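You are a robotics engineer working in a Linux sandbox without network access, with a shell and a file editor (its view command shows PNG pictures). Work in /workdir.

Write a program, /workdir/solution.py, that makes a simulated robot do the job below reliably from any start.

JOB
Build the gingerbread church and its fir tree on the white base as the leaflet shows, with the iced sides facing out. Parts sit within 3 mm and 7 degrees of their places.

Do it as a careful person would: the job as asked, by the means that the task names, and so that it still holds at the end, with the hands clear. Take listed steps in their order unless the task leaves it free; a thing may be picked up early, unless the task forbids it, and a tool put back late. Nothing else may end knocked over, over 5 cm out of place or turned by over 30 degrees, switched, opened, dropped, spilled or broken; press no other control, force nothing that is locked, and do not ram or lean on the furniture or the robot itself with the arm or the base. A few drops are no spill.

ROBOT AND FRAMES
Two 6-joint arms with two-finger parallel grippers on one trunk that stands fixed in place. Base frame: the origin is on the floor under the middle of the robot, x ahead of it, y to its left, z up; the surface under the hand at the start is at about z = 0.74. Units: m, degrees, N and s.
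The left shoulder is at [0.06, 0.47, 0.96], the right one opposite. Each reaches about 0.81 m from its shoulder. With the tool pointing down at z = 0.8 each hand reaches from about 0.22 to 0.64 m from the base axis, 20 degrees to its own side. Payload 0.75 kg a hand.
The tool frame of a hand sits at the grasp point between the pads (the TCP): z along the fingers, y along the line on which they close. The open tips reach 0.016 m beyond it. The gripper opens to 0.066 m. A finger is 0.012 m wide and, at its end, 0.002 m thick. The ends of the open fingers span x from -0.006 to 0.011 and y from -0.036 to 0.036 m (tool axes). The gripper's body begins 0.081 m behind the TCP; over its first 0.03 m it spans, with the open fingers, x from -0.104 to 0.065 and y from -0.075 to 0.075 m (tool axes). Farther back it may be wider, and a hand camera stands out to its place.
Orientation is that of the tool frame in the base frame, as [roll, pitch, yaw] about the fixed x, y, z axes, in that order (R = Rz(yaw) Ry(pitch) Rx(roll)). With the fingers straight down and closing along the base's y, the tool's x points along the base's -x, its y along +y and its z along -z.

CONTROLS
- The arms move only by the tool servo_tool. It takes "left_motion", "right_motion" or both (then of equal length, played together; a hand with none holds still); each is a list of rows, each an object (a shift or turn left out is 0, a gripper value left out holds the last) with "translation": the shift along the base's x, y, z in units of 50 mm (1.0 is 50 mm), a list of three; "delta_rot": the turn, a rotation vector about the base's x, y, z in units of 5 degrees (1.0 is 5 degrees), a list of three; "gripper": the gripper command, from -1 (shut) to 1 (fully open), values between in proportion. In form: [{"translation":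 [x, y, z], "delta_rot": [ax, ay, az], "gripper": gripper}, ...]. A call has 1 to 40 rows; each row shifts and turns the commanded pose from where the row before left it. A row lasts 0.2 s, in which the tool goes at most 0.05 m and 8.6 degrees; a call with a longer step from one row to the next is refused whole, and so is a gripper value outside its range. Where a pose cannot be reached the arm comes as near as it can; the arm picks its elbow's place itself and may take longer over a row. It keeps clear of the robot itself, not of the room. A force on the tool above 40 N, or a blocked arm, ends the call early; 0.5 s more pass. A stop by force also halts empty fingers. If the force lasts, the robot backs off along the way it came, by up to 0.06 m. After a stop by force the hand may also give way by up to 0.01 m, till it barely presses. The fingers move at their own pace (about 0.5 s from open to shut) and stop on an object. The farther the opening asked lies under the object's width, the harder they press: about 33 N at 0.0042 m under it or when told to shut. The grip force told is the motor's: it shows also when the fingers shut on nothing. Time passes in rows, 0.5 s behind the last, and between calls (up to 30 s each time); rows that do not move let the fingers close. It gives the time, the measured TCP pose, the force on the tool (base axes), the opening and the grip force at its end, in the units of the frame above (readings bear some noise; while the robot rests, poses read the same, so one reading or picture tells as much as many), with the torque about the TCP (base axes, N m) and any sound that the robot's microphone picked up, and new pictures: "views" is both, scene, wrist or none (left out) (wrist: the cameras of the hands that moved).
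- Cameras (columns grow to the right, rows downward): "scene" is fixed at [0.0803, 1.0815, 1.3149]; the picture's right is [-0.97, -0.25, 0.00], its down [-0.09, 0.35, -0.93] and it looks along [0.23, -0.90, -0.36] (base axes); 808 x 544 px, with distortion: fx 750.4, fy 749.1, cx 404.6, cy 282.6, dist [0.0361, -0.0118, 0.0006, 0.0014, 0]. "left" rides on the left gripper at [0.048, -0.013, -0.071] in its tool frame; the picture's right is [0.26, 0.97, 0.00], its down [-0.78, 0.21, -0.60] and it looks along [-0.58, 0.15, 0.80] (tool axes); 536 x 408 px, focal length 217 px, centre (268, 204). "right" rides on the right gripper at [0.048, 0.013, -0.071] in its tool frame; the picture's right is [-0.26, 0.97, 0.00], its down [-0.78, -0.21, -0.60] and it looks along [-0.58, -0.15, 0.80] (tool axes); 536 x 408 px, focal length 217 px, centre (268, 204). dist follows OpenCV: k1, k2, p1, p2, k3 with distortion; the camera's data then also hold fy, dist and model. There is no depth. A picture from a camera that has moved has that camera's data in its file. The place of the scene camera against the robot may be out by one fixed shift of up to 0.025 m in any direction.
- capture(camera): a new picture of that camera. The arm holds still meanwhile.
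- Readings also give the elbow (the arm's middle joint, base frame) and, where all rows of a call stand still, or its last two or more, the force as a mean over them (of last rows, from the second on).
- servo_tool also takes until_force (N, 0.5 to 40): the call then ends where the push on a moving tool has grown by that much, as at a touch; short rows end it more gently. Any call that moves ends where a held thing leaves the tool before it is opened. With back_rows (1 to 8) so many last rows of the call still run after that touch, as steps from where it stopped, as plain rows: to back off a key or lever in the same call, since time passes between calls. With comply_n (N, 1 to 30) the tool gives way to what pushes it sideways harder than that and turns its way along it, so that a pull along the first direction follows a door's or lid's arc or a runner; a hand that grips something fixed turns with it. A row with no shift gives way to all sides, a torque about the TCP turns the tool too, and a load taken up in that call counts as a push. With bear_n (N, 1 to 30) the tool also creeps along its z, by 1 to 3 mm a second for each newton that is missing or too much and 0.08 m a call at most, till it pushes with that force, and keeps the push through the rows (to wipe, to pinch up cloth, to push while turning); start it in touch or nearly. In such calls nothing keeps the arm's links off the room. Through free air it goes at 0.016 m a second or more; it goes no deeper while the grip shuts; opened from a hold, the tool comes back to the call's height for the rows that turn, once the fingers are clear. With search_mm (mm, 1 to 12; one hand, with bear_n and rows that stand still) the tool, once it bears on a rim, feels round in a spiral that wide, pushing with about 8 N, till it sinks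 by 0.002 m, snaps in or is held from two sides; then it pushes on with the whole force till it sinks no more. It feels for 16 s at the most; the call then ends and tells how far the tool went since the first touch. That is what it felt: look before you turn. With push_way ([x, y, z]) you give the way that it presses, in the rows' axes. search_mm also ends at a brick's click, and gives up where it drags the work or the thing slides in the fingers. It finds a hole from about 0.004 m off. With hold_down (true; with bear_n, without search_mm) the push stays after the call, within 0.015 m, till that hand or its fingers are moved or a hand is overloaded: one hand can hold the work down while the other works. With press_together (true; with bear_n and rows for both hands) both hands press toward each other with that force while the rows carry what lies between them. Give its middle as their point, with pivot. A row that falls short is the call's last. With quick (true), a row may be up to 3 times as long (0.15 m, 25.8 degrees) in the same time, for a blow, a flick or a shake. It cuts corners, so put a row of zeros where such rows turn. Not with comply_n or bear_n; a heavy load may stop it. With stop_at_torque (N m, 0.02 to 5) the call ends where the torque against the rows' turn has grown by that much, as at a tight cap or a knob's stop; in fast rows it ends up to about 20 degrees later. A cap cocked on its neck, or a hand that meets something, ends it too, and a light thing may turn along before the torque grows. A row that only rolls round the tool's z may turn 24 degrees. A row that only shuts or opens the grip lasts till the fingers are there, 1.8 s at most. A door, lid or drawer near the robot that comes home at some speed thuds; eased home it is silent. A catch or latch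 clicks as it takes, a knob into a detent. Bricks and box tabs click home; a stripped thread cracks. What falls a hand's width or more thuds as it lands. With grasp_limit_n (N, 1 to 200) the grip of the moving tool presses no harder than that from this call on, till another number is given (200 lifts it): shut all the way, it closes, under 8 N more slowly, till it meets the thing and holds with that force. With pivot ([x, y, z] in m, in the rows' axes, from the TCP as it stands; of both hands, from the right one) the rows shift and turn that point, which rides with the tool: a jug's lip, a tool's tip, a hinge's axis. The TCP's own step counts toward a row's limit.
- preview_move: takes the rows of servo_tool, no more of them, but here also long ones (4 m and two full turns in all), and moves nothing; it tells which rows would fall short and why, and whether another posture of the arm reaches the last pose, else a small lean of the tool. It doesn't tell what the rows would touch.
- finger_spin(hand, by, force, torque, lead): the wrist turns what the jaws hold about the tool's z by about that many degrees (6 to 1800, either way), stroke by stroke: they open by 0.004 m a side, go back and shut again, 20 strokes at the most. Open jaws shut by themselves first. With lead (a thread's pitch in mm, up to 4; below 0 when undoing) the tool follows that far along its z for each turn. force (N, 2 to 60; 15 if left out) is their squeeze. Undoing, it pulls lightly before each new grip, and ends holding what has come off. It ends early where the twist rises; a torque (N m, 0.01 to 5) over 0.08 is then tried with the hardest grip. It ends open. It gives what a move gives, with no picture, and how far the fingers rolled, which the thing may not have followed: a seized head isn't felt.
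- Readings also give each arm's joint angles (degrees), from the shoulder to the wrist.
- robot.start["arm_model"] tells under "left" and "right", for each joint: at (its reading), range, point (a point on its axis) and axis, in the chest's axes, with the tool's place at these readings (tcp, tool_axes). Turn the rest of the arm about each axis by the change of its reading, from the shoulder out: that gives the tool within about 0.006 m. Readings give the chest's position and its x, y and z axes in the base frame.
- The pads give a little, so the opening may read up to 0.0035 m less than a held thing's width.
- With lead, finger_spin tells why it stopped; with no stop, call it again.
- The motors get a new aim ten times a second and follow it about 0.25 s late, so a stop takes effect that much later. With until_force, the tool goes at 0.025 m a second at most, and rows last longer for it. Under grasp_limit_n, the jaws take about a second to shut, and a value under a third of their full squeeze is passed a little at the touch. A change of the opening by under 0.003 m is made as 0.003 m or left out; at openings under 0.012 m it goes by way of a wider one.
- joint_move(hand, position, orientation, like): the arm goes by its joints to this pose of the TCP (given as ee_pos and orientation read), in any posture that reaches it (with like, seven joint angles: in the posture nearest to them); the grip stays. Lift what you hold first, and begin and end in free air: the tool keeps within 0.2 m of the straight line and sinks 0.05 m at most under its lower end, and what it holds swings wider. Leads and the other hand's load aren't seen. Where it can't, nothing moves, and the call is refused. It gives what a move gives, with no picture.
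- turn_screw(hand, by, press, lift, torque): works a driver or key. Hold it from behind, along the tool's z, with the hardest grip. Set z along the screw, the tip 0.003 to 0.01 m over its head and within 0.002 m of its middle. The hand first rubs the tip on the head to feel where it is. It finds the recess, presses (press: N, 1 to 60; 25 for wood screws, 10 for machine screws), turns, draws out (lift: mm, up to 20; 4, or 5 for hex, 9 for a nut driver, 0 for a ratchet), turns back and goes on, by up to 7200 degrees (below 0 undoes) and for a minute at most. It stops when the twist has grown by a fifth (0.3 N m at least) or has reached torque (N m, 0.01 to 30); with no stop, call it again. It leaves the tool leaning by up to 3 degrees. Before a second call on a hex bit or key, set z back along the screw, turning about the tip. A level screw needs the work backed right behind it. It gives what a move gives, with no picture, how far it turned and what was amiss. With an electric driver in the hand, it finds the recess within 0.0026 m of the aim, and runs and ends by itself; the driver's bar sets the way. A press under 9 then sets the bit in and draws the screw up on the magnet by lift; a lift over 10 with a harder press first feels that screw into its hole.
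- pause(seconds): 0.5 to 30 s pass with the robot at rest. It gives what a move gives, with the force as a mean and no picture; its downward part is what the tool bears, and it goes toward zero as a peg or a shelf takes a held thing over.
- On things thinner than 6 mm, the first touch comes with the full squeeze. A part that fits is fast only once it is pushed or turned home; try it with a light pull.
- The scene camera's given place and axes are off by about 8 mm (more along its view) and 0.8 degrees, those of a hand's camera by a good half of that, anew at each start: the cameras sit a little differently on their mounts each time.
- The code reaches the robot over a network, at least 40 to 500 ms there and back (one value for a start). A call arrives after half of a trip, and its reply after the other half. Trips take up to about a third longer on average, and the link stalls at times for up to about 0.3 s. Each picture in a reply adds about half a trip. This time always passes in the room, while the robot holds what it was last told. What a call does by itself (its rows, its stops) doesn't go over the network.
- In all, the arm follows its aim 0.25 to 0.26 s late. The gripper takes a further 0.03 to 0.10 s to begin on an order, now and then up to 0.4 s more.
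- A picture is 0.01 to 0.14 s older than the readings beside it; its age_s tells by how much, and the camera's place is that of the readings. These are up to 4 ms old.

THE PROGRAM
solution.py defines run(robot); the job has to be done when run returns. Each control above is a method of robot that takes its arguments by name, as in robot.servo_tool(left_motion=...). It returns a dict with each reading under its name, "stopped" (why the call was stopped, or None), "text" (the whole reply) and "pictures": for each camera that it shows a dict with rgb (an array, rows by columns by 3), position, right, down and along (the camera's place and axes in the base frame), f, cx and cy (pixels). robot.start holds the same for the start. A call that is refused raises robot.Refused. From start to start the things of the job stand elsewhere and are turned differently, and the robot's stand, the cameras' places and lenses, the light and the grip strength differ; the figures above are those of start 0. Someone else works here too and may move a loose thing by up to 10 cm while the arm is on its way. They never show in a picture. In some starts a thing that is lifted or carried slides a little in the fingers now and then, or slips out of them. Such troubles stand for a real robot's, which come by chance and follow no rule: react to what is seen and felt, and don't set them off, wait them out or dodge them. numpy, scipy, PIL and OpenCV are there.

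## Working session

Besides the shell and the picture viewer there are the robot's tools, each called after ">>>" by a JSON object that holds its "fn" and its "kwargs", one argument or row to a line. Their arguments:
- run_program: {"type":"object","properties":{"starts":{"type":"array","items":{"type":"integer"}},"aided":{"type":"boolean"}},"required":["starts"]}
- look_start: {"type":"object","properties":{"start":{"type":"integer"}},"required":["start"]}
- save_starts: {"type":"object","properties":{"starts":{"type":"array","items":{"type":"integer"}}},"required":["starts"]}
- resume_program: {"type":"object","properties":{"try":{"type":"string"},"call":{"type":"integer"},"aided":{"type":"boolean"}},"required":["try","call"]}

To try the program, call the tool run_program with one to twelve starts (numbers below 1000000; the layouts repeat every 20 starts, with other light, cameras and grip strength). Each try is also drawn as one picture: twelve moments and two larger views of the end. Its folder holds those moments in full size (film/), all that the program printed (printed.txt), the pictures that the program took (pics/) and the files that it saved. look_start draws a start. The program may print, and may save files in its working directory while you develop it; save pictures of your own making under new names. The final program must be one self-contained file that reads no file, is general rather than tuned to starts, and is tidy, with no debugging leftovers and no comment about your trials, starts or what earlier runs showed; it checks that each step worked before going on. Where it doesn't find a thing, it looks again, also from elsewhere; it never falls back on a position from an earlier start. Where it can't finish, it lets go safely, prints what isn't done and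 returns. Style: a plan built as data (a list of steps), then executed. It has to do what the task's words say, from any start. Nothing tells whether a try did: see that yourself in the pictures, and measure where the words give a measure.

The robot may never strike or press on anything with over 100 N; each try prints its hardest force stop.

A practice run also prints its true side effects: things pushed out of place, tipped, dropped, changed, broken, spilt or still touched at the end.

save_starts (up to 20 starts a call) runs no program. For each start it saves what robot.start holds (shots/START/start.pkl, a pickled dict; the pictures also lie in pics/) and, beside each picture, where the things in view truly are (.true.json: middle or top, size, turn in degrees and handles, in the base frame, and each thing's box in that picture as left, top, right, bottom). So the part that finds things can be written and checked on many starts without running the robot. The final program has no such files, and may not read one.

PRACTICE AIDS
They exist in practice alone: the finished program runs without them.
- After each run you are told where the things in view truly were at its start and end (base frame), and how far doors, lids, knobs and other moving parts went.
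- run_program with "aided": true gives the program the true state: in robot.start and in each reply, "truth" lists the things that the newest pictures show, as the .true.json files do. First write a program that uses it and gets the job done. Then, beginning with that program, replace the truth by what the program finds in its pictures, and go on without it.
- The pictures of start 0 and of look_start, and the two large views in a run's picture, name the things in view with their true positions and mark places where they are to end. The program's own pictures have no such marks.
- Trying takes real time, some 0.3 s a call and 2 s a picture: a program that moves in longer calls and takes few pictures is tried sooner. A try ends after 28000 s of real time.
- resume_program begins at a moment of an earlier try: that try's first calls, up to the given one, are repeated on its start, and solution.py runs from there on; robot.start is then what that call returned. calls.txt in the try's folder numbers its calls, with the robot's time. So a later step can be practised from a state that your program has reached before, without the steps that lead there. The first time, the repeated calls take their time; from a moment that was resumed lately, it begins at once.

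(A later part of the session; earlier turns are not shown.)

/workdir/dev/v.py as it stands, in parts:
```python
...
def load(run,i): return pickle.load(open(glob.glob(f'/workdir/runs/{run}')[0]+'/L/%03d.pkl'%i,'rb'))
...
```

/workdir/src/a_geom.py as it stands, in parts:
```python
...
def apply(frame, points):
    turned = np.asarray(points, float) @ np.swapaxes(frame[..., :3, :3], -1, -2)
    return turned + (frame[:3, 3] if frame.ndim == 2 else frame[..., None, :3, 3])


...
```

```bash
cd /workdir && cat src/k_skills.py src/l_main.py dev/harness.py dev/common.py dev/s.sh dev/ed.py
```

```text
from i_plan import *  # DEV

# ---------------------------------------------------------------- taking, passing on and placing

# shape: what is placed; anchor: the shape that it goes on; place: its pose on that; turns: yaws that do equally well;
# ways: rows of poses (against the place) that it may come in by; rim: the height at which it would sit if it missed its socket
Step = namedtuple("Step", "shape anchor place turns ways rim")


def check_seen(part):
    if part.area > 150 and (part.alike < 0.4 or part.match < 0.2):
        raise Lost(part, "is not where it was")


def shut(arm, part, grip):
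    """Closes on the part no harder than it takes, and ties the part to the hand."""
    bite = grip.bite
    for _ in range(4):
        arm.move(opening=grip.width - bite, rest=3)
        note("shut", bite, arm.opening, arm.squeeze)  # DEV
        if arm.squeeze > 3.2 * grip.bite - 0.1 * grip.width:
            break
        bite += 0.5
        arm.move(opening=slackened(grip), rest=2)
    else:
        raise Lost(part, "was not between the fingers")
    hold = inv(part.pose) @ arm.pose @ pose(PAD)
    part.attach(arm)
    part.unsettle(spread((0.3, 1.0, 0.3), (2.0, 0.7, 1.5)), hold)
    square = 0.8 if grip.flat else 50
    arm.world.pin(part, arm, pose(PAD), inv(grip.tool), spread((50, 0.3, 50), (square, 50, square)))
    arm.held, arm.grip = part, grip


def grasp(arm, part, grip):
    travel(arm, backed(part.pose @ grip.tool), grip.opening, look=part)
    check_seen(part)
    arm.move(arm.straight(backed(part.pose @ grip.tool, 30), backed(part.pose @ grip.tool, 1)), look=part, pace=0.4)
    check_seen(part)
    note("grasp", gap(arm.pose, part.pose @ grip.tool))  # DEV
    arm.settle(part.pose @ grip.tool, 1.5)
    shut(arm, part, grip)


def pick(arm, part, grip):
    park(arm.other)
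    grasp(arm, part, grip)
    arm.move(arm.straight(shifted(arm.pose, UP * LIFT)), pace=0.2, look=True)


def let_go(arm, parent=None):
    """Opens the hand and draws it back; the part stays with the parent, or with the other hand."""
    part, arm.held = arm.held, None
    if parent:
        part.attach(parent)
        part.unsettle(spread(1.5, 2.5), pose(part.shape.boxes[0, 0]))
    arm.move(arm.straight(arm.pose), touching=True)
    arm.move(opening=slackened(arm.grip), rest=2)
    arm.move(arm.straight(backed(arm.pose)), pace=0.4, look=parent and part)


def lead(arm, places, **how):
    """Moves the held part straight through these poses."""
    arm.move(arm.straight(*[place @ inv(arm.held.local) for place in places]), **how)


def hover(arm, home, height, aside=(0, 0)):
    """Brings the held part to rest at a height over its place."""
    for _ in range(4):
        lead(arm, [home() @ at(*aside, height)], pace=0.08)
        off = (inv(home()) @ arm.held.pose)[:3, 3] - (*aside, height)
        note("hover", height, off, arm.force)  # DEV
        if norm(off[:2]) < 1.6 and abs(off[2]) < 2:
            return


def feel_in(arm, home, rim, eyes):
    """Lowers the held part in short presses; where it lands on the rim, lifts it and aims anew."""
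    part, chance = arm.held, np.random.default_rng(0)
    firm = 6.5 + 0.9 * arm.grip.bite  # newtons felt plus millimetres of lag that mean it goes no deeper

    def height():
        return (inv(home()) @ part.pose)[2, 3]

    top = rim
    for misses in range(24):
        aside = chance.uniform(-1, 1, 2) * min(0.1 * misses, 1.5)
        hover(arm, home, top + 3, aside)
        aim = top - 3.5
        while True:
            lead(arm, [home() @ at(*aside, aim)], pace=0.06, touching=True)
            note("peck", misses, aside, untwist(inv(home()) @ part.pose), aim, arm.force, arm.squeeze)  # DEV
            if arm.force[2] + height() - aim > firm or height() - aim > 7 or height() < 0.5:
                break
            aim = min(aim - 1.5, max(height() - (3.5 if height() > rim - 5 else 7), -2.5))
        arm.world.jostle()
        if height() < max(rim - 4, 3.5) or misses % 3 == 1:
            eyes[-1].look(part)
            note("seen", untwist(inv(home()) @ part.pose))  # DEV
            if height() < 2 + 0.3 * min(misses, 0.8 * rim):
                return
        top = height()
    raise Trouble(f"the {part.name} does not go into its place")


def pass_on(move):
    """Leaves the part to the taker, from hand to hand or by way of the mat."""
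    arm, part, mat = move.arm, move.part, move.arm.world.things[0]
    if part.shape.stand:
        travel(arm, move.meeting @ inv(part.local), look=True)
        grasp(move.taker, part, move.second)
        let_go(arm)
        park(arm)
    else:
        travel(arm, move.meeting @ at(0, 0, LIFT) @ inv(part.local), look=True)
        lead(arm, [move.meeting @ at(0, 0, 4)], pace=0.3)
        feel_in(arm, lambda: move.meeting, 4, [arm])
        let_go(arm, mat)
        pick(move.taker, part, move.second)


def misplacement(part, home):
    """How far the middle of a part is from where it belongs, in millimetres and degrees."""
    off = inv(home) @ part.pose
    middle = part.shape.mesh.tails.mean(0)
    turn = rotvec(off[:3, :3]) * ([0, 1, 1] if part.shape is STICK else 1)
    return norm(apply(off, middle) - middle), norm(turn) / DEG


def watch(arm, part, stops):
    """Has the free arm look from the side at a part that the other will lead through these poses."""
    outline = box_balls(part.shape, stops[-2])[:, :3]
    lower = outline[outline[:, 2] < outline[:, 2].min() + 50]
    sides = [stops[-1][:3, :3] @ (0.55 * x, y, 0) + 0.65 * UP for x, y in product((-1, 1), repeat=2)]
    tool = viewpoint(arm, lower[::len(lower) // 14 + 1], sides, 150,
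                     [*(stops @ inv(part.local)), backed(stops[-1] @ inv(part.local))])
    if tool is None:
        park(arm)
        return []
    if norm(gap(tool, arm.pose)) > 1:
        travel(arm, tool, WIDEST)
    return [arm]


def place(arm, step, anchor, yaw, way):
    part, turn = arm.held, at(0, 0, 0, yaw)

    def home():
        return anchor.pose @ step.place @ turn

    first, *way = [inv(turn) @ stop @ turn for stop in way]
    travel(arm, home() @ first @ inv(part.local), look=part)
    eyes = [arm] + watch(arm.other, part, home() @ [first, *way, np.eye(4)])
    for stops, eye in zip([[first, way[0]], way[1:]], eyes[::-1] * 2):
        if stops:
            lead(arm, home() @ stops, pace=0.35)
            eye.look(part)
    note("above", untwist(inv(home()) @ part.pose))  # DEV
    if step.rim:
        feel_in(arm, lambda: home() @ pose(rotation=way[-1][:3, :3]), step.rim, eyes)
    else:
        arm.settle(home() @ way[-1] @ inv(part.local), 1.0)
    let_go(arm, anchor)
    note("PLACED", part.name, untwist(inv(home()) @ part.pose), misplacement(part, home()))  # DEV
    check_seen(part)
    shift, angle = misplacement(part, home())
    if shift > 4 or angle > 6:
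        raise Trouble(f"the {part.name} sits {shift:.0f} mm and {angle:.0f} degrees off")
    part.placed = True


def ways_of(step, anchor):
    return np.array([anchor.pose @ step.place @ np.array(way + [np.eye(4)] * bool(step.rim)) @ at(0, 0, 0, yaw)
                     for yaw, way in product(step.turns, step.ways)])


def carry_out(step, arms):
    """Fetches a part for the step and places it."""
    things = arms[0].world.things
    anchor = next(thing for thing in things if thing.shape is step.anchor)
    parts = [thing for thing in things if thing.shape is step.shape and not thing.placed]
    parts = [part for part in parts if part.parent is anchor] or parts
    for _ in range(4):
        move = best_transfer(arms, parts, ways_of(step, anchor))
        note("transfer", move)  # DEV
        if not move.arm.held:
            pick(move.arm, move.part, move.grip)
        if move.meeting is None:
            return place(move.arm, step, anchor, *list(product(step.turns, step.ways))[move.way])
        pass_on(move)
    raise Trouble(f"no grip suits the {step.shape.name}")
from k_skills import *  # DEV

# ---------------------------------------------------------------- the plan, in the leaflet's order

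PITCH = 35.6 * DEG  # of the roofs
ONE_WAY, BOTH_WAYS = (0,), (0, 180)
INTO_SLOT = [[at(0, 0, 42), at(0, 0, 20)]]
BETWEEN_GABLES = [[at(0, 0, 82, yaw), at(0, 0, 26, yaw), at(0, 0, 20)] for yaw in (-25, 25)]
AGAINST_TOWER = [[at(0, -22, 45), pose((0, -4, 20), rx(1.2 * DEG))]]

PLAN = [
    Step(GABLE, BASE, at(NAVE - 61, 0, FLOOR, -90), ONE_WAY, INTO_SLOT, TAB),
    Step(GABLE, BASE, at(NAVE + 61, 0, FLOOR, 90), ONE_WAY, INTO_SLOT, TAB),
    Step(LONG_WALL, BASE, at(NAVE, 41, FLOOR, 180), ONE_WAY, BETWEEN_GABLES, TAB),
    Step(LONG_WALL, BASE, at(NAVE, -41, FLOOR, 0), ONE_WAY, BETWEEN_GABLES, TAB),
    Step(NARROW_WALL, BASE, at(TOWER + 23, 0, FLOOR, 90), ONE_WAY, [[at(0, 15, 42), at(0, 0, 20)]], TAB),
    Step(NARROW_WALL, BASE, at(TOWER - 23, 0, FLOOR, -90), ONE_WAY, INTO_SLOT, TAB),
    Step(WIDE_WALL, BASE, at(TOWER, 26, FLOOR, 180), ONE_WAY, AGAINST_TOWER, TAB),
    Step(WIDE_WALL, BASE, at(TOWER, -26, FLOOR, 0), ONE_WAY, AGAINST_TOWER, TAB),
    *[Step(ROOF, BASE, at(NAVE, 0, 0, yaw) @ pose((0, -28, 90), rx(PITCH)), BOTH_WAYS,
           [[at(0, 0, 35), at(0, 2, 13)]], 5) for yaw in (180, 0)],
    Step(STICK, BASE, at(NAVE, 0, 116.2), BOTH_WAYS, [[at(8, 0, 35), at(0, 0, 6)]], 0),
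    Step(LID, BASE, at(TOWER, 0, 126), BOTH_WAYS, [[at(0, 0, 35), at(0, 0, 15)]], 7),
    Step(TREE_FOOT, BASE, at(*TREE, FLOOR, 90), BOTH_WAYS, INTO_SLOT, TAB),
    Step(SPIRE_FOOT, LID, at(0, 0, 7.5, 90), BOTH_WAYS, [[at(0, 0, 35), at(0, 0, 16)]], 7.5),
    Step(TREE_TOP, TREE_FOOT, at(0, 0, TAB, 90), BOTH_WAYS, [[at(0, 0, 70), at(0, 0, 48)]], 20),
    Step(SPIRE_TOP, SPIRE_FOOT, at(0, 0, 7.5, 90), BOTH_WAYS, [[at(0, 0, 75), at(0, 0, 55)]], 23),
]
from common import *
from l_main import *
import a_geom,e_shapes,h_arm,traceback,copyreg,glob
SHAPES=[s for s in vars(e_shapes).values() if isinstance(s,Shape)]; SHAPES+=[s.stand for s in SHAPES if s.stand]
def shape_no(k): return SHAPES[k]
copyreg.pickle(Shape,lambda s:(shape_no,(SHAPES.index(s),)))
def fmt(x):
    if isinstance(x,Transfer):
        g=lambda g:g and '%s t%.0f'%(np.round(apply(g.tool,PAD)),np.arccos(-g.tool[2,2])/DEG)
        return '%.1f %s %s %s'%(x.cost,x.part.name,x.arm.hand,g(x.grip))+('' if x.meeting is None else ' -> %s %s at %s'%(x.taker.hand,g(x.second),np.round(x.meeting[:3,3])))
    if isinstance(x,np.ndarray): return e6(x) if x.shape==(6,) else str(np.round(x,1))
    if isinstance(x,tuple): return ' '.join(map(fmt,x))
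    return '%.2f'%x if isinstance(x,float) else str(x)
class Counted:
    def __init__(s,robot): s.r,s.n,s.start,s.last,s.Refused=robot,0,robot.start,robot.start,getattr(robot,'Refused',KeyError)
    def __getattr__(s,k):
        f=getattr(s.r,k)
        def g(**kw): s.n+=1; s.last=f(**kw); return s.last
        return g
class Log:
    def __init__(s,robot):
        s.robot,s.k,s.out,s.t0=robot,0,open('out.txt','w',buffering=1),time.time(); HOOK[0]=s.p; HOOK[1]=s.m; s.mv=open('moves.pkl','wb',buffering=0); os.makedirs('L',exist_ok=True)
        study=Arm.study
        def logged(a,*x): study(a,*x); s.shot(a,*x)
        Arm.study=logged
    def p(s,*a): print(s.robot.n,*map(fmt,a),file=s.out)
    def m(s,a,n,pace,touching): pickle.dump((s.robot.n,a.hand,n,pace,touching,a.wanted,a.q,a.aim,a.lead,a.slack,a.force,a.reply['time']),s.mv)
    def shot(s,a,near=None):
        w=a.world; near=near or a.held or min([t for t in w.things if t.shape in GRIPS] or w.things,key=lambda t:norm(apply(t.pose,t.shape.boxes[-1,0])-apply(a.pose,(0,0,30))))
        pickle.dump(dict(hand=a.hand,view=a.view,cam=a.camera.pose,things=[(t.shape,t.pose) for t in w.things],q=a.q,opening=a.opening,truth=a.reply.get('truth')),open('L/%03d.pkl'%s.k,'wb'))
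        s.p('#%d'%s.k,a.hand[0],'t%.0f/%.0f'%(a.reply['time'],time.time()-s.t0),near.name,near.edges,near.match,int(near.area),float(near.alike),'|',*w.said); s.k+=1
    def save(s,arms,i):
        for a in arms: a.robot=None
        pickle.dump((arms,i,s.robot.n),open('state%02d.pkl'%i,'wb'))
        for a in arms: a.robot=s.robot
def setup(robot):
    tr=robot.start['truth']; get=lambda n:[t for t in tr if n in t['name']][0]
    off=np.array(get('spire top')['centre'])*1000-[425,245,804]; l=get('lid')
    w=World(); A=[Arm(robot,w,h) for h in SIDE]; furnish(w,off,at(l['centre'][0]*1000,l['centre'][1]*1000,0,l['yaw']))
    w.mat.extent=np.array([[241,-505],[569,389]])+off[:2]; w.base.placed=True
    A[0].other,A[1].other=A[::-1]
    for a in A:
        a.camera.put(a,a.pose@seat_of_camera(a.hand,a.view.lens,a.view.rgb,66),spread(1,.4))
        for _ in range(3):
            P=w.covariance.copy(); w.covariance[36:]=0; w.covariance[:,36:]=0; w.loosen(np.arange(36,w.size),np.full(w.size-36,1e-4)); a.view.hide_hands(a.camera.pose,A); w.fit(a.view,a.camera,WIDER[:4]); w.covariance=P
        a.study()
    return A
def go(robot,resume=None,steps=range(16)):
    robot=Counted(robot); log=Log(robot)
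    try:
        if resume:
            arms,first,robot.n=pickle.load(open(resume,'rb'))
            for a in arms: a.robot=robot
        else:
            arms,first=setup(robot),0
            for a in arms[::-1]:
                park(a.other)
                for d in ((-.5,SIDE[a.hand]*.3,1),(-.2,SIDE[a.hand],.8)): travel(a,viewpoint(a,a.world.base.pose[None,:3,3],[d],200),66,True)
        for i,step in enumerate(PLAN):
            if i<first or i not in steps: continue
            log.save(arms,i); log.p('STEP',i,step.shape.name)
            try: carry_out(step,arms)
            except Trouble as e:
                log.p('TROUBLE',e)
                if any(a.held for a in arms): break
                for t in arms[0].world.things:
                    if t.shape is step.shape and getattr(t.parent,'shape',0) is step.anchor: t.placed=True
        for a in arms: park(a)
    except Exception: traceback.print_exc(file=log.out)
import sys; sys.path[:0]=['/workdir/src','/workdir/dev']
import os; os.environ['OPENBLAS_NUM_THREADS']='1'
from g_world import *
import pickle,time,json
from mont import mont
np.set_printoptions(precision=2,suppress=True,linewidth=200)
OFF={s:np.array(o+(0,))*50. for s,o in enumerate([(0,0),(-1,2),(0,2),(0,-1),(0,2),(1,1),(0,2),(0,2),(0,0),(0,0),(0,0),(0,2),(0,3),(1,-1),(-1,0),(0,0),(-1,1),(0,2),(-1,1),(1,1)])}
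LAY=[(GABLE,530,-270),(GABLE,530,-415),(LONG_WALL,440,-285),(LONG_WALL,440,-425),(NARROW_WALL,530,340),(NARROW_WALL,530,255),(WIDE_WALL,530,165),(WIDE_WALL,425,325),(SPIRE_FOOT,425,170),(SPIRE_TOP,425,245),(TREE_FOOT,315,210),(TREE_TOP,315,310),(ROOF,300,-150),(ROOF,300,40),(STICK,295,-380)]
def lidof(s):
    t=[t for c in ['scene','right'] for t in json.load(open(f'/workdir/shots/{s}/pics/000_{c}.true.json'))['things'] if 'lid' in t['name']][0]
    return at(t['centre'][0]*1000,t['centre'][1]*1000,0,t['yaw'])
def furnish(w,off,lid):
    flat=spread((1.5,1.5,.1),(.1,.1,1.5))
    w.mat=w.add(MAT,None,at(0,0,750),spread((.01,.01,3),.02))
    w.base=w.add(BASE,w.mat,at(460+off[0],-50+off[1],0,-90),flat)
    for sh,x,y in LAY:
        T=at(x+off[0],y+off[1],0,-90)
        if sh.stand: w.add(sh,w.add(sh.stand,w.mat,T,flat),at(0,0,sh.raised),spread((.4,.3,.1),(.7,.1,.5)))
        else: w.add(sh,w.mat,T,flat)
    w.add(LID,w.mat,lid,flat)
def overlay(view,cam,things,k=1,hid=True):
    fa,_,col,own=render(view.lens.scaled(k),cam,[(t.shape.mesh,t.pose) for t in things]); im=cv2.resize(view.rgb,fa.shape[::-1],interpolation=cv2.INTER_CUBIC)
    o=own[fa]; e=(o!=np.roll(o,1,0))|(o!=np.roll(o,1,1))
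    if hid: e&=cv2.resize(view.hidden.astype(np.uint8),fa.shape[::-1])==0
    im[e]=(im[e]*.3+np.array([255,0,255])*.7).astype(np.uint8); return im
def e6(v): return '[%s | %s]'%(' '.join('%.2f'%x for x in v[:3]),' '.join('%.2f'%(x/DEG) for x in v[3:]))
for d in /workdir/runs/$1_*; do echo $d; grep -E "PLACED|TROUBLE|STOP|Error|transfer.*->|EVENT" $d/out.txt | cut -c1-170; tail -2 $d/out.txt; done
def sub(f,*pairs):
    f='/workdir/'+f; s=open(f).read()
    for a,b in zip(pairs[::2],pairs[1::2]):
        assert s.count(a)==1,(f,a,s.count(a)); s=s.replace(a,b)
    open(f,'w').write(s)
def cut(f,a,b,new):
    f='/workdir/'+f; s=open(f).read(); assert s.count(a)==1,(f,a,s.count(a)); i=s.index(a); j=len(s) if b is None else s.index(b,i+1)
    open(f,'w').write(s[:i]+new+s[j:])
```

View /workdir/start0/pics/000_scene.png

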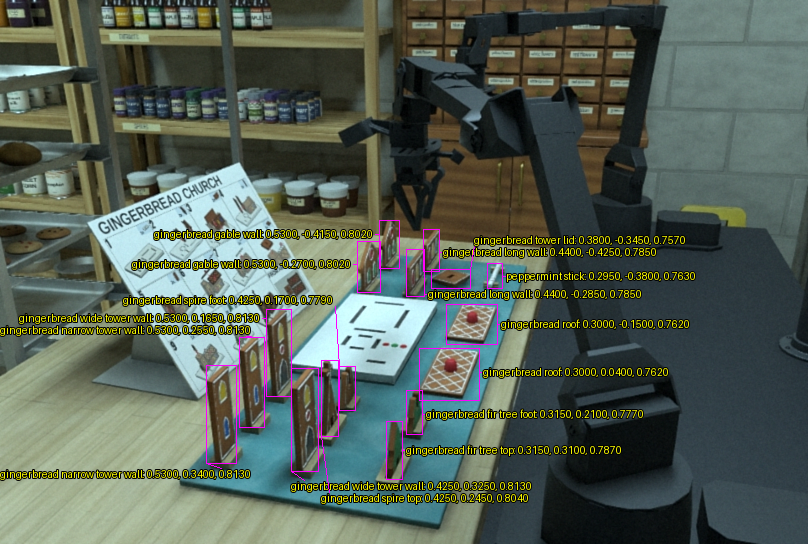

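```bash
cd /workdir && ls runs runs/015_start13 | head -80; cat runs/015_start13/printed.txt | head; cat dev/v.py dev/z.py dev/fake.py; python3 -c "
import json
d=json.load(open('shots/0/pics/000_scene.true.json'))
print(d.keys())
for t in d['things']: print(t)
"
```

```text
runs:
002_start3
003_start0
004_start4
005_start1
005_start4
006_start11
006_start4
007_start0
007_start16
008_start0
008_start16
009_start16
009_start8
010_start16
010_start8
011_start16
011_start8
012_start0
012_start13
013_start13
013_start20
014_start13
014_start20
015_start13
015_start20
016_start20

runs/015_start13:
L
calls.txt
film
film.png
moves.pkl
out.txt
pics
printed.txt
solution.py
state00.pkl
state01.pkl
state02.pkl
state03.pkl
state04.pkl
state05.pkl
state06.pkl
state07.pkl
state08.pkl
state09.pkl
state10.pkl
state11.pkl
state12.pkl
state13.pkl
"""v.py RUN [-3] ids: overlays of logged looks"""
from harness import *
def load(run,i): return pickle.load(open(glob.glob(f'/workdir/runs/{run}')[0]+'/L/%03d.pkl'%i,'rb'))
class T:
    def __init__(s,sh,p): s.shape,s.pose=sh,p
if __name__=='__main__':
    a=sys.argv[2:]; three='-3' in a; ims=[]; run=sys.argv[1]
    for i in a:
        if i=='-3': continue
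        if '_' in i: run=i; continue
        r=load(run,int(i)); v=r['view']; B=[(s.mesh,p) for s,p in r['things']]
        if three:
            d=Drawing(v.lens,r['cam'],B,3); m=Matches(v.rgb,v.hidden,v.lens,r['cam'],B,2,1,3,6000)
            im=v.rgb.copy(); good=(m.score>.62)&(np.abs(m.miss)<.6); p=np.rint(m.seen).astype(int); im[p[:,1],p[:,0]]=np.where(good[:,None],[0,255,0],np.where((m.score>.62)[:,None],[255,255,0],[255,0,255]))
            ims+=[v.rgb,d.rgb.astype(np.uint8),im]
        else: ims.append(overlay(v,r['cam'],[T(*t) for t in r['things']]))
    mont(ims,cols=3)
"""z.py RUN id name ...: zoomed 3-panel"""
from v import *
ims=[]
for run,i,name in zip(*[iter(sys.argv[1:])]*3):
    r=load(run,int(i)); v=r['view']; B=[(s.mesh,p) for s,p in r['things']]; k=[i for i,(s,p) in enumerate(r['things']) if name in s.name]
    d=Drawing(v.lens,r['cam'],B,3); m=Matches(v.rgb,v.hidden,v.lens,r['cam'],B,2,1,3,6000)
    k=max(k,key=lambda j:((d.owner==j)&~v.hidden).sum()); ys,xs=np.nonzero((d.owner==k)&~v.hidden); c=np.array([xs.min()+xs.max(),ys.min()+ys.max()])/2; h=max(np.ptp(xs),np.ptp(ys))/2+12; z=220/h
    M=np.array([[z,0,220-z*c[0]],[0,z,220-z*c[1]]]); W=lambda a:cv2.warpAffine(a,M,(440,440),flags=cv2.INTER_CUBIC)
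    im=v.rgb.copy(); im[v.hidden]//=3; im=W(im); good=(m.score>.62)&(np.abs(m.miss)<.6)
    for p,g,s in zip(m.seen*z+M[:,2],good,m.score): cv2.circle(im,tuple(np.rint(p).astype(int).tolist()),1,(0,255,0) if g else (255,255,0) if s>.62 else (255,0,255),-1)
    ims+=[W(v.rgb),W(d.rgb.astype(np.uint8)),im]
mont(ims,cols=3)
from common import *
from i_plan import *
import kin
class Fake:
    """ideal robot without pictures' content: smoke tests only"""
    def __init__(s,start):
        s.start=pickle.load(open(f'/workdir/shots/{start}/start.pkl','rb')); s.start['truth']=[t for c in ['scene','right','left'] for t in json.load(open(f'/workdir/shots/{start}/pics/000_{c}.true.json'))['things']]
        s.T={h:kin.tread(s.start,h) for h in SIDE}; s.g={h:.066 for h in SIDE}; s.t=0; s.n=0
    def capture(s,camera): return s.servo_tool('wrist',**{camera+'_motion':[]})
    def servo_tool(s,views='none',**k):
        r=dict(s.start); r['pictures']={}; s.n+=1
        for h in SIDE:
            for row in k.get(h+'_motion',[]):
                s.T[h]=pose(s.T[h][:3,3]+np.array(row.get('translation',[0,0,0]))*.05,rot(np.array(row.get('delta_rot',[0,0,0.]))*5*DEG)@s.T[h][:3,:3]); s.t+=.2
                if 'gripper' in row: s.g[h]=max(.008,(row['gripper']+1)*.033)
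            r[h+'_ee_pos']=s.T[h][:3,3]; r[h+'_orientation']=Rotation.from_matrix(s.T[h][:3,:3]).as_euler('xyz',degrees=True); r[h+'_grip_width']=s.g[h]
            if views=='wrist' and h+'_motion' in k:
                C=s.T[h]@kin.MOUNT[h]; r['pictures'][h]=dict(s.start['pictures'][h],position=C[:3,3],right=C[:3,0],down=C[:3,1],along=C[:3,2],rgb=np.full((408,536,3),120,np.uint8))
        s.t+=.7; r['time']=s.t; r['text']=''; r['stopped']=None
        return r
if __name__=='__main__':
    sys.path.insert(0,'/workdir'); import solution
    os.makedirs('/tmp/fk',exist_ok=True); os.chdir('/tmp/fk'); f=Fake(int(sys.argv[1])); t=time.time(); solution.run(f); print(f.n,f.t,time.time()-t)
dict_keys(['time_s', 'things'])
{'name': 'gingerbread gable wall', 'centre': [0.53, -0.27, 0.802], 'size': [0.132, 0.008, 0.104], 'yaw': -90.0, 'tilt': 0, 'foot_top_z': [0.75, 0.854], 'box': [357, 241, 380, 292]}
{'name': 'gingerbread gable wall', 'centre': [0.53, -0.415, 0.802], 'size': [0.132, 0.008, 0.104], 'yaw': -90.0, 'tilt': 0, 'foot_top_z': [0.75, 0.854], 'box': [379, 220, 399, 268]}
{'name': 'gingerbread long wall', 'centre': [0.44, -0.285, 0.785], 'size': [0.112, 0.008, 0.07], 'yaw': -90.0, 'tilt': 0, 'foot_top_z': [0.75, 0.82], 'box': [406, 249, 424, 296]}
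{'name': 'gingerbread long wall', 'centre': [0.44, -0.425, 0.785], 'size': [0.112, 0.008, 0.07], 'yaw': -90.0, 'tilt': 0, 'foot_top_z': [0.75, 0.82], 'box': [423, 229, 439, 271]}
{'name': 'gingerbread narrow tower wall', 'centre': [0.53, 0.34, 0.813], 'size': [0.042, 0.008, 0.127], 'yaw': -90.0, 'tilt': 0, 'foot_top_z': [0.75, 0.877], 'box': [206, 365, 236, 463]}
{'name': 'gingerbread narrow tower wall', 'centre': [0.53, 0.255, 0.813], 'size': [0.042, 0.008, 0.127], 'yaw': -90.0, 'tilt': 0, 'foot_top_z': [0.75, 0.877], 'box': [239, 337, 264, 427]}
{'name': 'gingerbread wide tower wall', 'centre': [0.53, 0.165, 0.813], 'size': [0.054, 0.008, 0.127], 'yaw': -90.0, 'tilt': 0, 'foot_top_z': [0.75, 0.877], 'box': [266, 309, 291, 396]}
{'name': 'gingerbread wide tower wall', 'centre': [0.425, 0.325, 0.813], 'size': [0.054, 0.008, 0.127], 'yaw': -90.0, 'tilt': 0, 'foot_top_z': [0.75, 0.877], 'box': [291, 368, 318, 471]}
{'name': 'gingerbread spire foot', 'centre': [0.425, 0.17, 0.779], 'size': [0.05, 0.008, 0.058], 'yaw': -90.0, 'tilt': 0, 'foot_top_z': [0.75, 0.807], 'box': [339, 366, 355, 410]}
{'name': 'gingerbread spire top', 'centre': [0.425, 0.245, 0.804], 'size': [0.05, 0.008, 0.109], 'yaw': -90.0, 'tilt': 0, 'foot_top_z': [0.75, 0.859], 'box': [321, 360, 338, 436]}
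{'name': 'gingerbread fir tree foot', 'centre': [0.315, 0.21, 0.777], 'size': [0.058, 0.008, 0.055], 'yaw': -90.0, 'tilt': 0, 'foot_top_z': [0.75, 0.805], 'box': [406, 390, 422, 434]}
{'name': 'gingerbread fir tree top', 'centre': [0.315, 0.31, 0.787], 'size': [0.058, 0.008, 0.074], 'yaw': -90.0, 'tilt': 0, 'foot_top_z': [0.75, 0.824], 'box': [386, 421, 402, 479]}
{'name': 'gingerbread roof', 'centre': [0.3, -0.15, 0.762], 'size': [0.146, 0.066, 0.025], 'yaw': -90.0, 'tilt': 0, 'foot_top_z': [0.75, 0.775], 'box': [446, 304, 497, 344]}
{'name': 'gingerbread roof', 'centre': [0.3, 0.04, 0.762], 'size': [0.146, 0.066, 0.025], 'yaw': -90.0, 'tilt': 0, 'foot_top_z': [0.75, 0.775], 'box': [419, 348, 479, 400]}
{'name': 'peppermint stick', 'centre': [0.295, -0.38, 0.763], 'size': [0.13, 0.01, 0.01], 'yaw': -90.0, 'tilt': 0, 'foot_top_z': [0.758, 0.768], 'box': [487, 263, 502, 288]}
{'name': 'gingerbread tower lid', 'centre': [0.38, -0.345, 0.757], 'size': [0.058, 0.064, 0.015], 'yaw': 160.0, 'tilt': 0, 'foot_top_z': [0.75, 0.765], 'box': [431, 269, 470, 288]}
```

```bash
cd /workdir && sed -n '/STEP 8/,/STEP 13/p' runs/015_start13/out.txt | cut -c1-190; tail -12 runs/015_start13/out.txt
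```

```text
217 STEP 8 roof
217 transfer 1.9 roof right [ 0.  0. 18.] t50
219 #77 r t525/1009 roof 2844 0.52 19450 0.94 | 0.64 0.52 0.57 [-0.52 -0.01 0.04 | -0.31 -0.05 -0.24]
220 #78 r t528/1014 roof 3742 0.32 34696 0.94 | 0.58 0.16 0.32 [-0.35 0.40 -0.18 | -0.53 -0.01 -0.26]
220 grasp [-1.10 -0.94 0.74 | 0.13 -0.74 0.24]
222 shut 3.00 19.20 10.90
223 #79 r t533/1026 roof 4019 0.36 34408 0.95 | 0.71 0.31 0.36 [-0.28 -0.19 0.64 | -0.35 -0.07 -0.13]
224 #80 r t540/1039 roof 3854 0.38 34329 0.93 | 0.60 0.38 0.40 [-0.08 0.35 0.24 | 0.38 0.03 0.20]
227 #81 l t550/1056 roof 452 0.82 3275 0.93 | 0.79 0.66 0.82 [-2.54 -0.84 1.14 | 1.92 0.31 2.45]
227 above [0.25 1.28 13.90 | -0.85 0.31 -2.98]
228 hover 8 [-0.5  0.3 -0.4] [13.  10.2 -3.5]
229 peck 0 [ 0. -0.] [-0.46 0.33 4.44 | 0.41 0.43 0.19] 1.50 [11.7  7.9 -2.5] 10.70
230 peck 0 [ 0. -0.] [-1.06 -0.60 1.28 | 0.34 0.25 0.22] 0.00 [11.8  7.5 -2.9] 11.10
231 peck 0 [ 0. -0.] [-0.82 -0.45 0.36 | 0.44 0.28 0.20] -2.22 [12.9  7.3 -2.8] 11.10
232 #82 l t556/1069 roof 349 0.56 2183 0.97 | 0.83 0.56 0.55 [2.22 -0.14 0.71 | -3.21 3.91 -1.59]
232 seen [-0.28 -0.05 0.06 | 0.40 -0.02 0.11]
235 #83 r t561/1078 roof 3046 0.41 19317 0.97 | 0.71 0.41 0.41 [-0.06 -0.07 0.01 | -0.03 -0.03 -0.06]
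235 PLACED roof [-2.93 -0.36 -0.43 | 0.47 -0.28 -0.07] 3.08 0.56
235 STEP 9 roof
235 transfer 0.4 roof right [ 0.  0. 18.] t10
237 #84 r t572/1089 roof 3853 0.78 23187 0.99 | 0.76 0.78 0.85 [-0.31 0.26 -0.38 | 0.05 -0.22 -0.12]
238 #85 r t574/1093 roof 4489 0.57 33569 0.98 | 0.68 0.57 0.61 [-0.31 0.31 -0.47 | 0.24 -0.17 -0.10]
238 grasp [0.53 0.19 3.48 | 0.01 -0.38 -0.05]
240 shut 3.00 18.80 7.90
241 #86 r t580/1100 roof 4359 0.51 33167 0.95 | 0.69 0.51 0.50 [-0.38 0.13 0.71 | 0.31 0.37 0.01]
242 #87 r t583/1107 roof 3405 0.40 32585 0.96 | 0.61 0.29 0.40 [-0.43 -0.01 0.62 | 0.31 0.33 0.14]
245 #88 l t594/1122 roof 1933 0.59 9407 0.99 | 0.73 0.59 0.65 [-0.81 -0.70 -0.12 | -0.25 0.43 -0.37]
245 above [0.30 0.72 11.38 | -0.64 -0.02 0.14]
246 hover 8 [-0.4  0.4  0.3] [1.  0.4 3.3]
247 peck 0 [ 0. -0.] [-0.31 1.02 1.64 | 0.16 -0.06 0.10] 1.50 [-5.1 -6.2  2.3] 7.70
248 peck 0 [ 0. -0.] [-0.31 1.15 -1.09 | 0.15 0.02 0.07] -1.86 [-5.2 -3.7  2.1] 8.10
249 #89 l t599/1132 roof 2013 0.62 9422 1.00 | 0.74 0.62 0.61 [-0.59 -0.38 0.64 | -0.18 0.05 -0.31]
249 seen [0.10 1.36 -1.97 | 0.11 0.15 0.22]
252 #90 r t604/1143 roof 2961 0.61 25511 0.98 | 0.67 0.61 0.61 [-0.05 0.01 0.10 | 0.09 0.04 0.00]
252 PLACED roof [-1.66 0.20 -0.15 | -0.08 -0.04 0.04] 1.69 0.10
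252 STEP 10 peppermint stick
252 transfer 1.6 peppermint stick right [0. 0. 3.] t10
254 #91 r t616/1156 peppermint stick 471 0.52 4191 0.91 | 0.64 0.52 0.54 [-0.96 -0.26 -2.26 | 1.92 0.33 -0.05]
255 #92 r t618/1160 peppermint stick 652 0.38 6795 0.89 | 0.47 0.43 0.38 0.38 [-0.91 -0.13 -0.46 | 4.51 -0.68 -0.06]
255 grasp [-0.75 0.25 1.90 | 0.45 0.53 0.31]
259 shut 1.70 9.30 4.60
260 #93 r t625/1172 peppermint stick 548 0.49 6180 0.89 | 0.55 0.48 0.49 0.50 [0.22 -0.06 0.58 | 1.03 -0.50 0.08]
261 #94 r t633/1185 peppermint stick 665 0.16 6720 0.89 | 0.58 0.16 0.15 [0.05 -0.01 0.06 | 0.01 0.00 -0.00]
264 #95 l t643/1201 peppermint stick 529 0.26 2617 0.95 | 0.79 0.08 0.26 [0.46 -0.21 -1.28 | -2.66 1.27 -0.49]
264 above [0.40 -0.96 5.36 | -2.74 -0.74 -0.47]
270 #96 r t651/1215 peppermint stick 690 0.36 4362 0.91 | 0.66 0.28 0.36 [2.78 0.34 -1.01 | 9.93 0.91 0.08]
270 PLACED peppermint stick [3.24 0.09 2.77 | 13.83 2.18 0.09] 4.26 2.18
270 TROUBLE the peppermint stick sits 4 mm and 2 degrees off
270 STEP 11 tower lid
270 transfer 2.4 tower lid right [ 0.  0. 12.] t30
272 #97 r t664/1230 tower lid 1259 0.60 11964 0.99 | 0.73 0.60 0.63 [-0.12 -0.17 0.19 | -0.33 0.51 0.17]
273 #98 r t667/1233 tower lid 1599 0.34 21443 0.98 | 0.59 0.34 0.37 [-0.15 -0.20 0.30 | -0.70 0.50 0.22]
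273 grasp [-1.36 0.95 1.24 | 0.43 0.01 0.22]
275 shut 4.00 56.00 10.80
276 #99 r t672/1242 tower lid 1460 0.10 21724 0.97 | 0.74 0.10 0.11 [-0.04 0.01 -0.03 | 0.02 -0.00 -0.02]
277 #100 r t678/1253 tower lid 1455 0.31 21643 0.97 | 0.69 0.31 0.32 [-0.19 -0.04 0.41 | -0.17 0.68 -0.09]
280 #101 l t686/1270 tower lid 260 0.60 2965 0.97 | 0.75 0.60 0.64 [0.38 0.16 -0.27 | 0.21 -0.25 0.10]
280 above [0.43 -1.03 14.14 | -0.34 -0.20 0.38]
281 hover 10 [ 0.2 -0.7 -0.1] [0.9 0.8 3.1]
282 peck 0 [ 0. -0.] [-0.15 -0.48 3.51 | -0.20 -0.15 0.24] 3.50 [0.2 1.  3. ] 10.60
283 peck 0 [ 0. -0.] [0.32 -0.25 0.11 | -0.09 -0.18 0.06] 0.01 [0.8 0.6 3.8] 10.40
284 #102 l t691/1281 tower lid 265 0.69 2733 0.97 | 0.79 0.69 0.71 [-0.39 0.20 0.27 | 0.06 -0.08 0.20]
284 seen [0.42 -0.14 -0.30 | -0.05 0.06 -0.04]
287 #103 r t696/1292 tower lid 1100 0.56 13235 0.99 | 0.64 0.56 0.55 [-0.07 -0.03 -0.02 | -0.11 0.08 -0.01]
287 PLACED tower lid [-0.88 -0.70 1.08 | -0.71 0.34 0.33] 1.47 0.85
287 STEP 12 fir tree foot
287 transfer 2.0 fir tree foot left [12.  0. 40.] t20
289 #104 l t708/1305 fir tree foot 271 0.44 1704 0.95 | 0.66 0.44 0.48 [-2.50 -0.02 0.63 | -0.40 3.81 -1.19]
290 #105 l t710/1309 fir tree foot 494 0.31 3138 0.86 | 0.60 0.19 0.31 [-2.19 -0.30 0.22 | -0.38 2.74 -0.84]
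290 grasp [-2.08 2.47 2.80 | -2.08 0.15 0.67]
292 shut 3.00 7.00 22.10
293 #106 l t716/1318 fir tree foot 173 0.43 1535 0.90 | 0.57 0.43 0.44 [-0.82 0.07 -0.41 | 0.40 2.75 -0.41]
294 #107 l t720/1328 fir tree foot 141 0.45 1580 0.84 | 0.64 0.40 0.45 [-0.45 0.01 -0.71 | 0.89 2.25 0.02]
297 #108 r t728/1343 fir tree foot 153 0.33 1378 0.32 | 0.55 0.53 0.33 0.36 [0.80 0.17 0.55 | -1.51 0.27 -0.27]
297 above [1.52 0.04 20.96 | -0.08 0.22 -0.54]
298 hover 15.00 [-2.6  0.   3.4] [ 1.6 -1.7  2.6]
299 hover 15.00 [ 1.1 -1.  -2.6] [-9.  12.   0.9]
300 hover 15.00 [ 0.6 -0.2 -1.8] [ 0.8  0.  -4.2]
301 peck 0 [ 0. -0.] [-0.41 -1.40 9.68 | -0.11 -0.00 0.15] 8.50 [-2.4  1.6  4.5] 21.10
302 peck 0 [ 0. -0.] [-0.62 -1.39 6.81 | -0.21 -0.01 0.07] 6.18 [-0.6  1.3  3.4] 20.80
303 peck 0 [ 0. -0.] [-0.47 -1.11 1.38 | -0.19 0.07 0.03] -0.19 [ 2.5 -3.8  5.4] 21.20
304 peck 0 [ 0. -0.] [-0.52 -0.81 1.02 | -0.09 0.17 0.09] -2.50 [ 1.1 -2.5  7.5] 21.40
305 #109 r t737/1363 fir tree foot 105 0.55 911 0.45 | 0.59 0.55 0.57 [0.54 -0.06 0.39 | 0.44 0.35 -0.63]
305 seen [-0.14 -0.26 0.48 | -0.02 0.22 -0.09]
308 #110 l t742/1375 fir tree foot 252 0.50 1762 0.84 | 0.70 0.50 0.50 [0.84 0.04 1.78 | -0.67 2.66 0.04]
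308 PLACED fir tree foot [1.47 -0.47 0.44 | -0.03 -0.46 0.13] 1.39 0.48
308 STEP 13 spire foot
308 #110 l t742/1375 fir tree foot 252 0.50 1762 0.84 | 0.70 0.50 0.50 [0.84 0.04 1.78 | -0.67 2.66 0.04]
308 PLACED fir tree foot [1.47 -0.47 0.44 | -0.03 -0.46 0.13] 1.39 0.48
308 STEP 13 spire foot
308 transfer 6.4 spire foot left [10.  0. 44.] t10 -> right [ 0.  0. 23.] t60 at [220.  70. 968.]
310 #111 l t751/1386 spire foot 291 0.57 1699 0.97 | 0.73 0.34 0.57 [-1.88 -0.43 -3.14 | -0.34 1.13 0.59]
311 #112 l t754/1389 spire foot 603 0.38 3283 0.97 | 0.72 0.34 0.38 [0.46 -0.00 2.25 | -0.29 0.81 0.04]
311 grasp [-1.87 1.71 -0.84 | -0.84 -0.28 0.42]
313 shut 3.00 7.20 9.70
314 #113 l t759/1398 spire foot 188 0.48 1416 0.96 | 0.80 0.48 0.52 [0.36 0.16 2.72 | -0.70 -1.87 -0.19]
315 #114 l t764/1410 spire foot 193 0.48 1407 0.94 | 0.49 0.82 0.48 0.49 [-0.62 0.18 0.11 | 0.31 1.04 -0.15]
316 #115 r t770/1419 spire foot 330 0.01 3044 0.88 | 0.91 0.01 0.01 [-0.00 0.00 0.02 | -0.00 0.00 0.00]
316 TROUBLE the spire foot is not where it was
```

View /workdir/runs/015_start13/film.png

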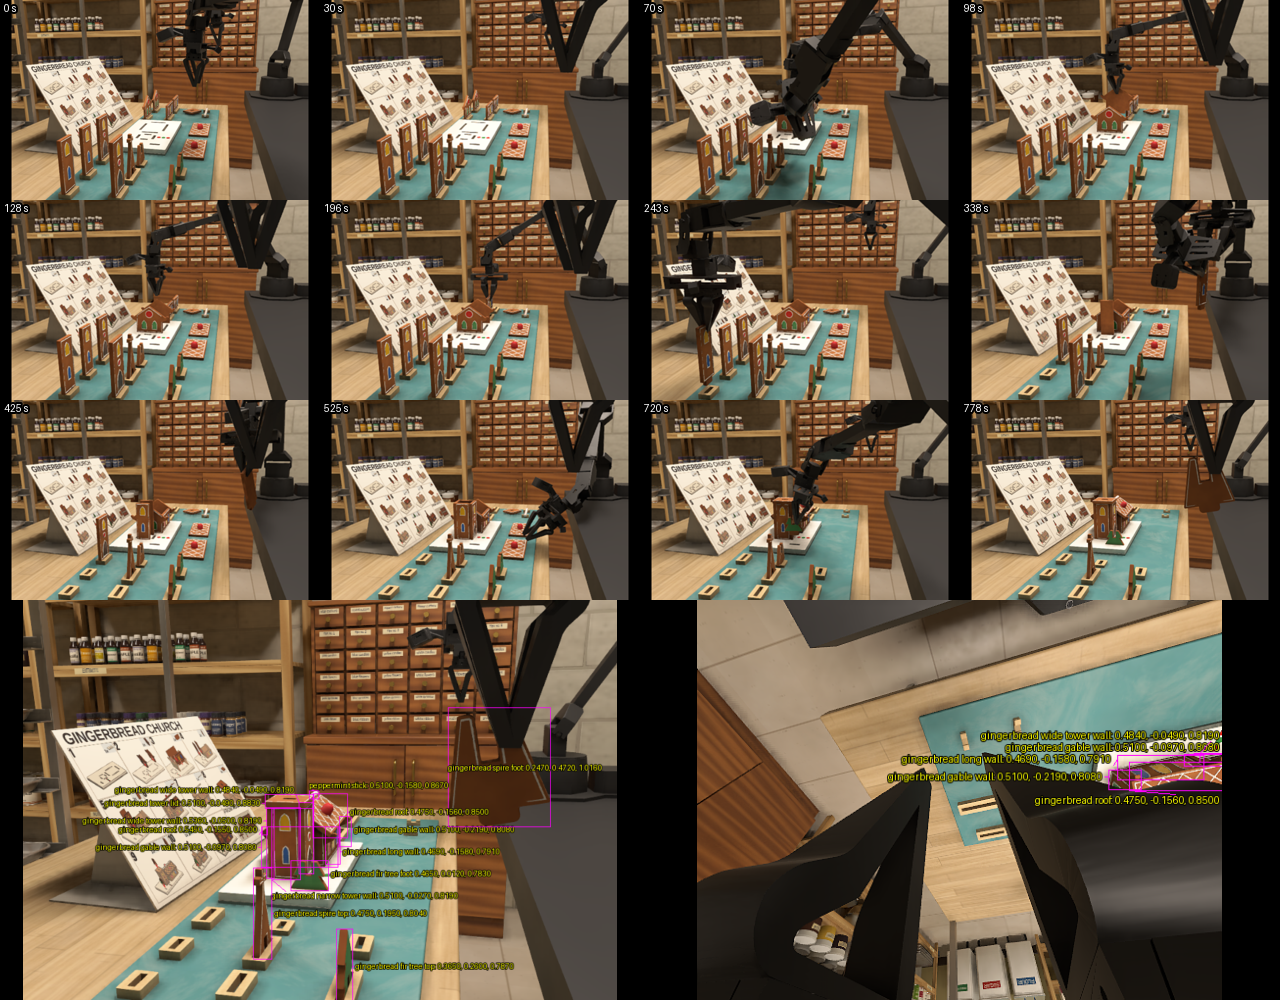

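```bash
cd /workdir/dev && cat > ev.py <<'E'
"""ev.py RUN name [first last]: estimate minus truth, against the base, per look"""
from v import *
def centre(sh):
    t=sh.mesh.tails; c=(t.min(0)+t.max(0))/2
    if sh.stand: c[1]=0
    return c
def errs(run,i,name):
    r=load(run,i); s=int(glob.glob(f'/workdir/runs/{run}')[0].split('start')[-1]); o=OFF[s%20]; Bt=at(460+o[0],-50+o[1],750,-90)
    B=[p for sh,p in r['things'] if sh is BASE][0]; out=[]
    for t in r['truth'] or []:
        if name not in t['name']: continue
        c=apply(inv(Bt),np.array(t['centre'])*1000)
        e=min([apply(inv(B)@p,centre(sh))-c for sh,p in r['things'] if sh.name in t['name']],key=norm)
        out.append((c,e,t.get('yaw'),t.get('tilt')))
    return r,out
if __name__=='__main__':
    run,name=sys.argv[1:3]
    for i in range(int(sys.argv[3]),int(sys.argv[4])+1):
        r,out=errs(run,i,name); print(i,r['hand'][0],*['| true %s err %s yaw %s tilt %s'%(np.round(c,1),np.round(e,1),y,t) for c,e,y,t in out])
E
python3 ev.py 015_start13 roof 77 91; python3 ev.py 015_start13 stick 91 96;python3 ev.py 015_start13 lid 97 103; python3 ev.py 015_start13 'tree foot' 104 110; python3 ev.py 015_start13 'spire foot' 111 115; python3 -c "
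from v import *
print(load('015_start13',82)['truth'][:3])"
```

```text
77 r | true [ 100. -160.   12.] err [ 0.3 -0.   0.2] yaw -90.0 tilt 0 | true [ -90. -160.   12.] err [ 0.2 -0.2  0.3] yaw -90.0 tilt 0
78 r | true [ 100. -160.   12.] err [ 0.3 -0.   0.2] yaw -90.0 tilt 0 | true [ -90. -160.   12.] err [-0.2  0.3  0.1] yaw -90.0 tilt 0
79 r | true [ 100. -160.   12.] err [0.3 0.  0.2] yaw -90.0 tilt 0 | true [ -90. -160.   39.] err [ 0.   1.7 -0.9] yaw -90.0 tilt 0
80 r | true [ 100. -160.   12.] err [ 0.3 -0.   0.2] yaw -90.0 tilt 0 | true [ 57.  53. 127.] err [-0.5  1.  -1.4] yaw -90.0 tilt 36
81 l | true [ 100. -160.   12.] err [ 0.3 -0.1  0.2] yaw -90.0 tilt 0 | true [ 58.  41. 113.] err [ 0.3  3.6 -2.4] yaw -89.0 tilt 36
82 l | true [ 100. -160.   12.] err [ 0.3 -0.   0.2] yaw -90.0 tilt 0 | true [ 57.  31. 103.] err [ 0.7  4.2 -2.7] yaw -87.0 tilt 35
83 r | true [ 100. -160.   12.] err [ 0.3 -0.   0.2] yaw -90.0 tilt 0 | true [ 55.  35. 100.] err [ 0.  -0.4  0.1] yaw -90.0 tilt 35
84 r | true [ 100. -160.   12.] err [ 0.3 -0.   0.2] yaw -90.0 tilt 0 | true [ 55.  35. 100.] err [ 0.1 -0.4  0.1] yaw -90.0 tilt 35
85 r | true [ 100. -160.   12.] err [ 0.2 -0.   0.1] yaw -90.0 tilt 0 | true [ 55.  35. 100.] err [ 0.1 -0.4  0.1] yaw -90.0 tilt 35
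86 r | true [  99. -158.   42.] err [ 0.3 -0.3 -1.5] yaw -90.0 tilt 0 | true [ 55.  35. 100.] err [ 0.1 -0.4  0.1] yaw -90.0 tilt 35
87 r | true [ 58. -55. 128.] err [ 0.4  1.4 -1.7] yaw -90.0 tilt 34 | true [ 55.  35. 100.] err [ 0.  -0.4  0.1] yaw -90.0 tilt 35
88 l | true [ 57. -43. 111.] err [ 1.3  1.8 -1.1] yaw -90.0 tilt 34 | true [ 55.  35. 100.] err [ 0.1 -0.4  0.1] yaw -90.0 tilt 35
89 l | true [ 56. -35. 100.] err [ 2.1  2.  -0.7] yaw -90.0 tilt 35 | true [ 55.  35. 100.] err [ 0.1 -0.4  0.1] yaw -90.0 tilt 35
90 r | true [ 56. -35. 100.] err [ 0.3 -0.   0.2] yaw -90.0 tilt 35 | true [ 55.  35. 100.] err [ 0.1 -0.4  0.2] yaw -90.0 tilt 35
91 r | true [ 56. -35. 100.] err [0.3 0.  0.2] yaw -90.0 tilt 35 | true [ 55.  35. 100.] err [ 0.1 -0.4  0.2] yaw -90.0 tilt 35
91 r | true [ 330. -165.   13.] err [ 0.5 -0.4 -0.2] yaw -90.0 tilt 0
92 r | true [ 330. -165.   13.] err [ 0.6 -0.4 -0.3] yaw -90.0 tilt 0
93 r | true [ 331. -163.   43.] err [ 0.8 -0.1 -0.6] yaw -90.0 tilt 1
94 r | true [ 69.   1. 140.] err [ 0.4 -0.4 -1.3] yaw 88.0 tilt 3
95 l | true [ 57.   0. 122.] err [ 0.6  1.  -0.4] yaw 89.0 tilt 2
96 r | true [ 58.   0. 117.] err [-3.2 -0.1  2. ] yaw 90.0 tilt 3
97 r | true [ 349. -102.    7.] err [ 0.6 -0.1  1. ] yaw 142.0 tilt 0
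98 r | true [ 349. -102.    7.] err [ 0.6 -0.   1. ] yaw 142.0 tilt 0
99 r | true [ 349. -100.   36.] err [ 0.9 -0.1  0.2] yaw 142.0 tilt 1
100 r | true [-52.  -3. 163.] err [0.3 0.1 0.5] yaw -91.0 tilt 2
101 l | true [-51.  -1. 148.] err [1.4 0.  0.1] yaw -90.0 tilt 1
102 l | true [-51.  -1. 134.] err [ 1.4  0.9 -0.4] yaw -90.0 tilt 0
103 r | true [-51.   0. 133.] err [ 0.2 -0.6  2. ] yaw -90.0 tilt 0
104 l | true [-260. -145.   27.] err [-0.1 -0.4  0.5] yaw -90.0 tilt 0
105 l | true [-260. -145.   27.] err [-0.9 -0.6  0.7] yaw -90.0 tilt 0
106 l | true [-259. -144.   55.] err [-1.7 -1.3 -0.7] yaw -91.0 tilt 1
107 l | true [-110.  -43.   74.] err [-0.8  1.3 -1.2] yaw 179.0 tilt 4
108 r | true [-111.  -47.   54.] err [-0.9  0.4  0.5] yaw 179.0 tilt 1
109 r | true [-112.  -45.   33.] err [-0.2  0.   1. ] yaw -180.0 tilt 0
110 l | true [-112.  -45.   33.] err [-0.5 -1.3  0.9] yaw 180.0 tilt 0
111 l | true [-220.  -35.   29.] err [-1.6 -0.6 -3.6] yaw -90.0 tilt 0
112 l | true [-220.  -35.   29.] err [-0.4 -0.3 -0.5] yaw -90.0 tilt 0
113 l | true [-220.  -35.   54.] err [-0.6 -0.1 -1.2] yaw -90.0 tilt 1
114 l | true [-161. -292.  255.] err [-1.5 -0.6 -2.1] yaw 120.0 tilt 3
115 r | true [-162. -293.  255.] err [-0.8  0.4 -1.1] yaw 120.0 tilt 3
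[{'name': 'gingerbread gable wall', 'centre': [0.51, -0.219, 0.808], 'size': [0.132, 0.008, 0.104], 'yaw': 0.0, 'tilt': 0, 'foot_top_z': [0.756, 0.86]}, {'name': 'gingerbread gable wall', 'centre': [0.51, -0.097, 0.808], 'size': [0.132, 0.008, 0.104], 'yaw': 180.0, 'tilt': 0, 'foot_top_z': [0.756, 0.86]}, {'name': 'gingerbread long wall', 'centre': [0.469, -0.158, 0.791], 'size': [0.112, 0.008, 0.07], 'yaw': -90.0, 'tilt': 0, 'foot_top_z': [0.756, 0.826]}]
```

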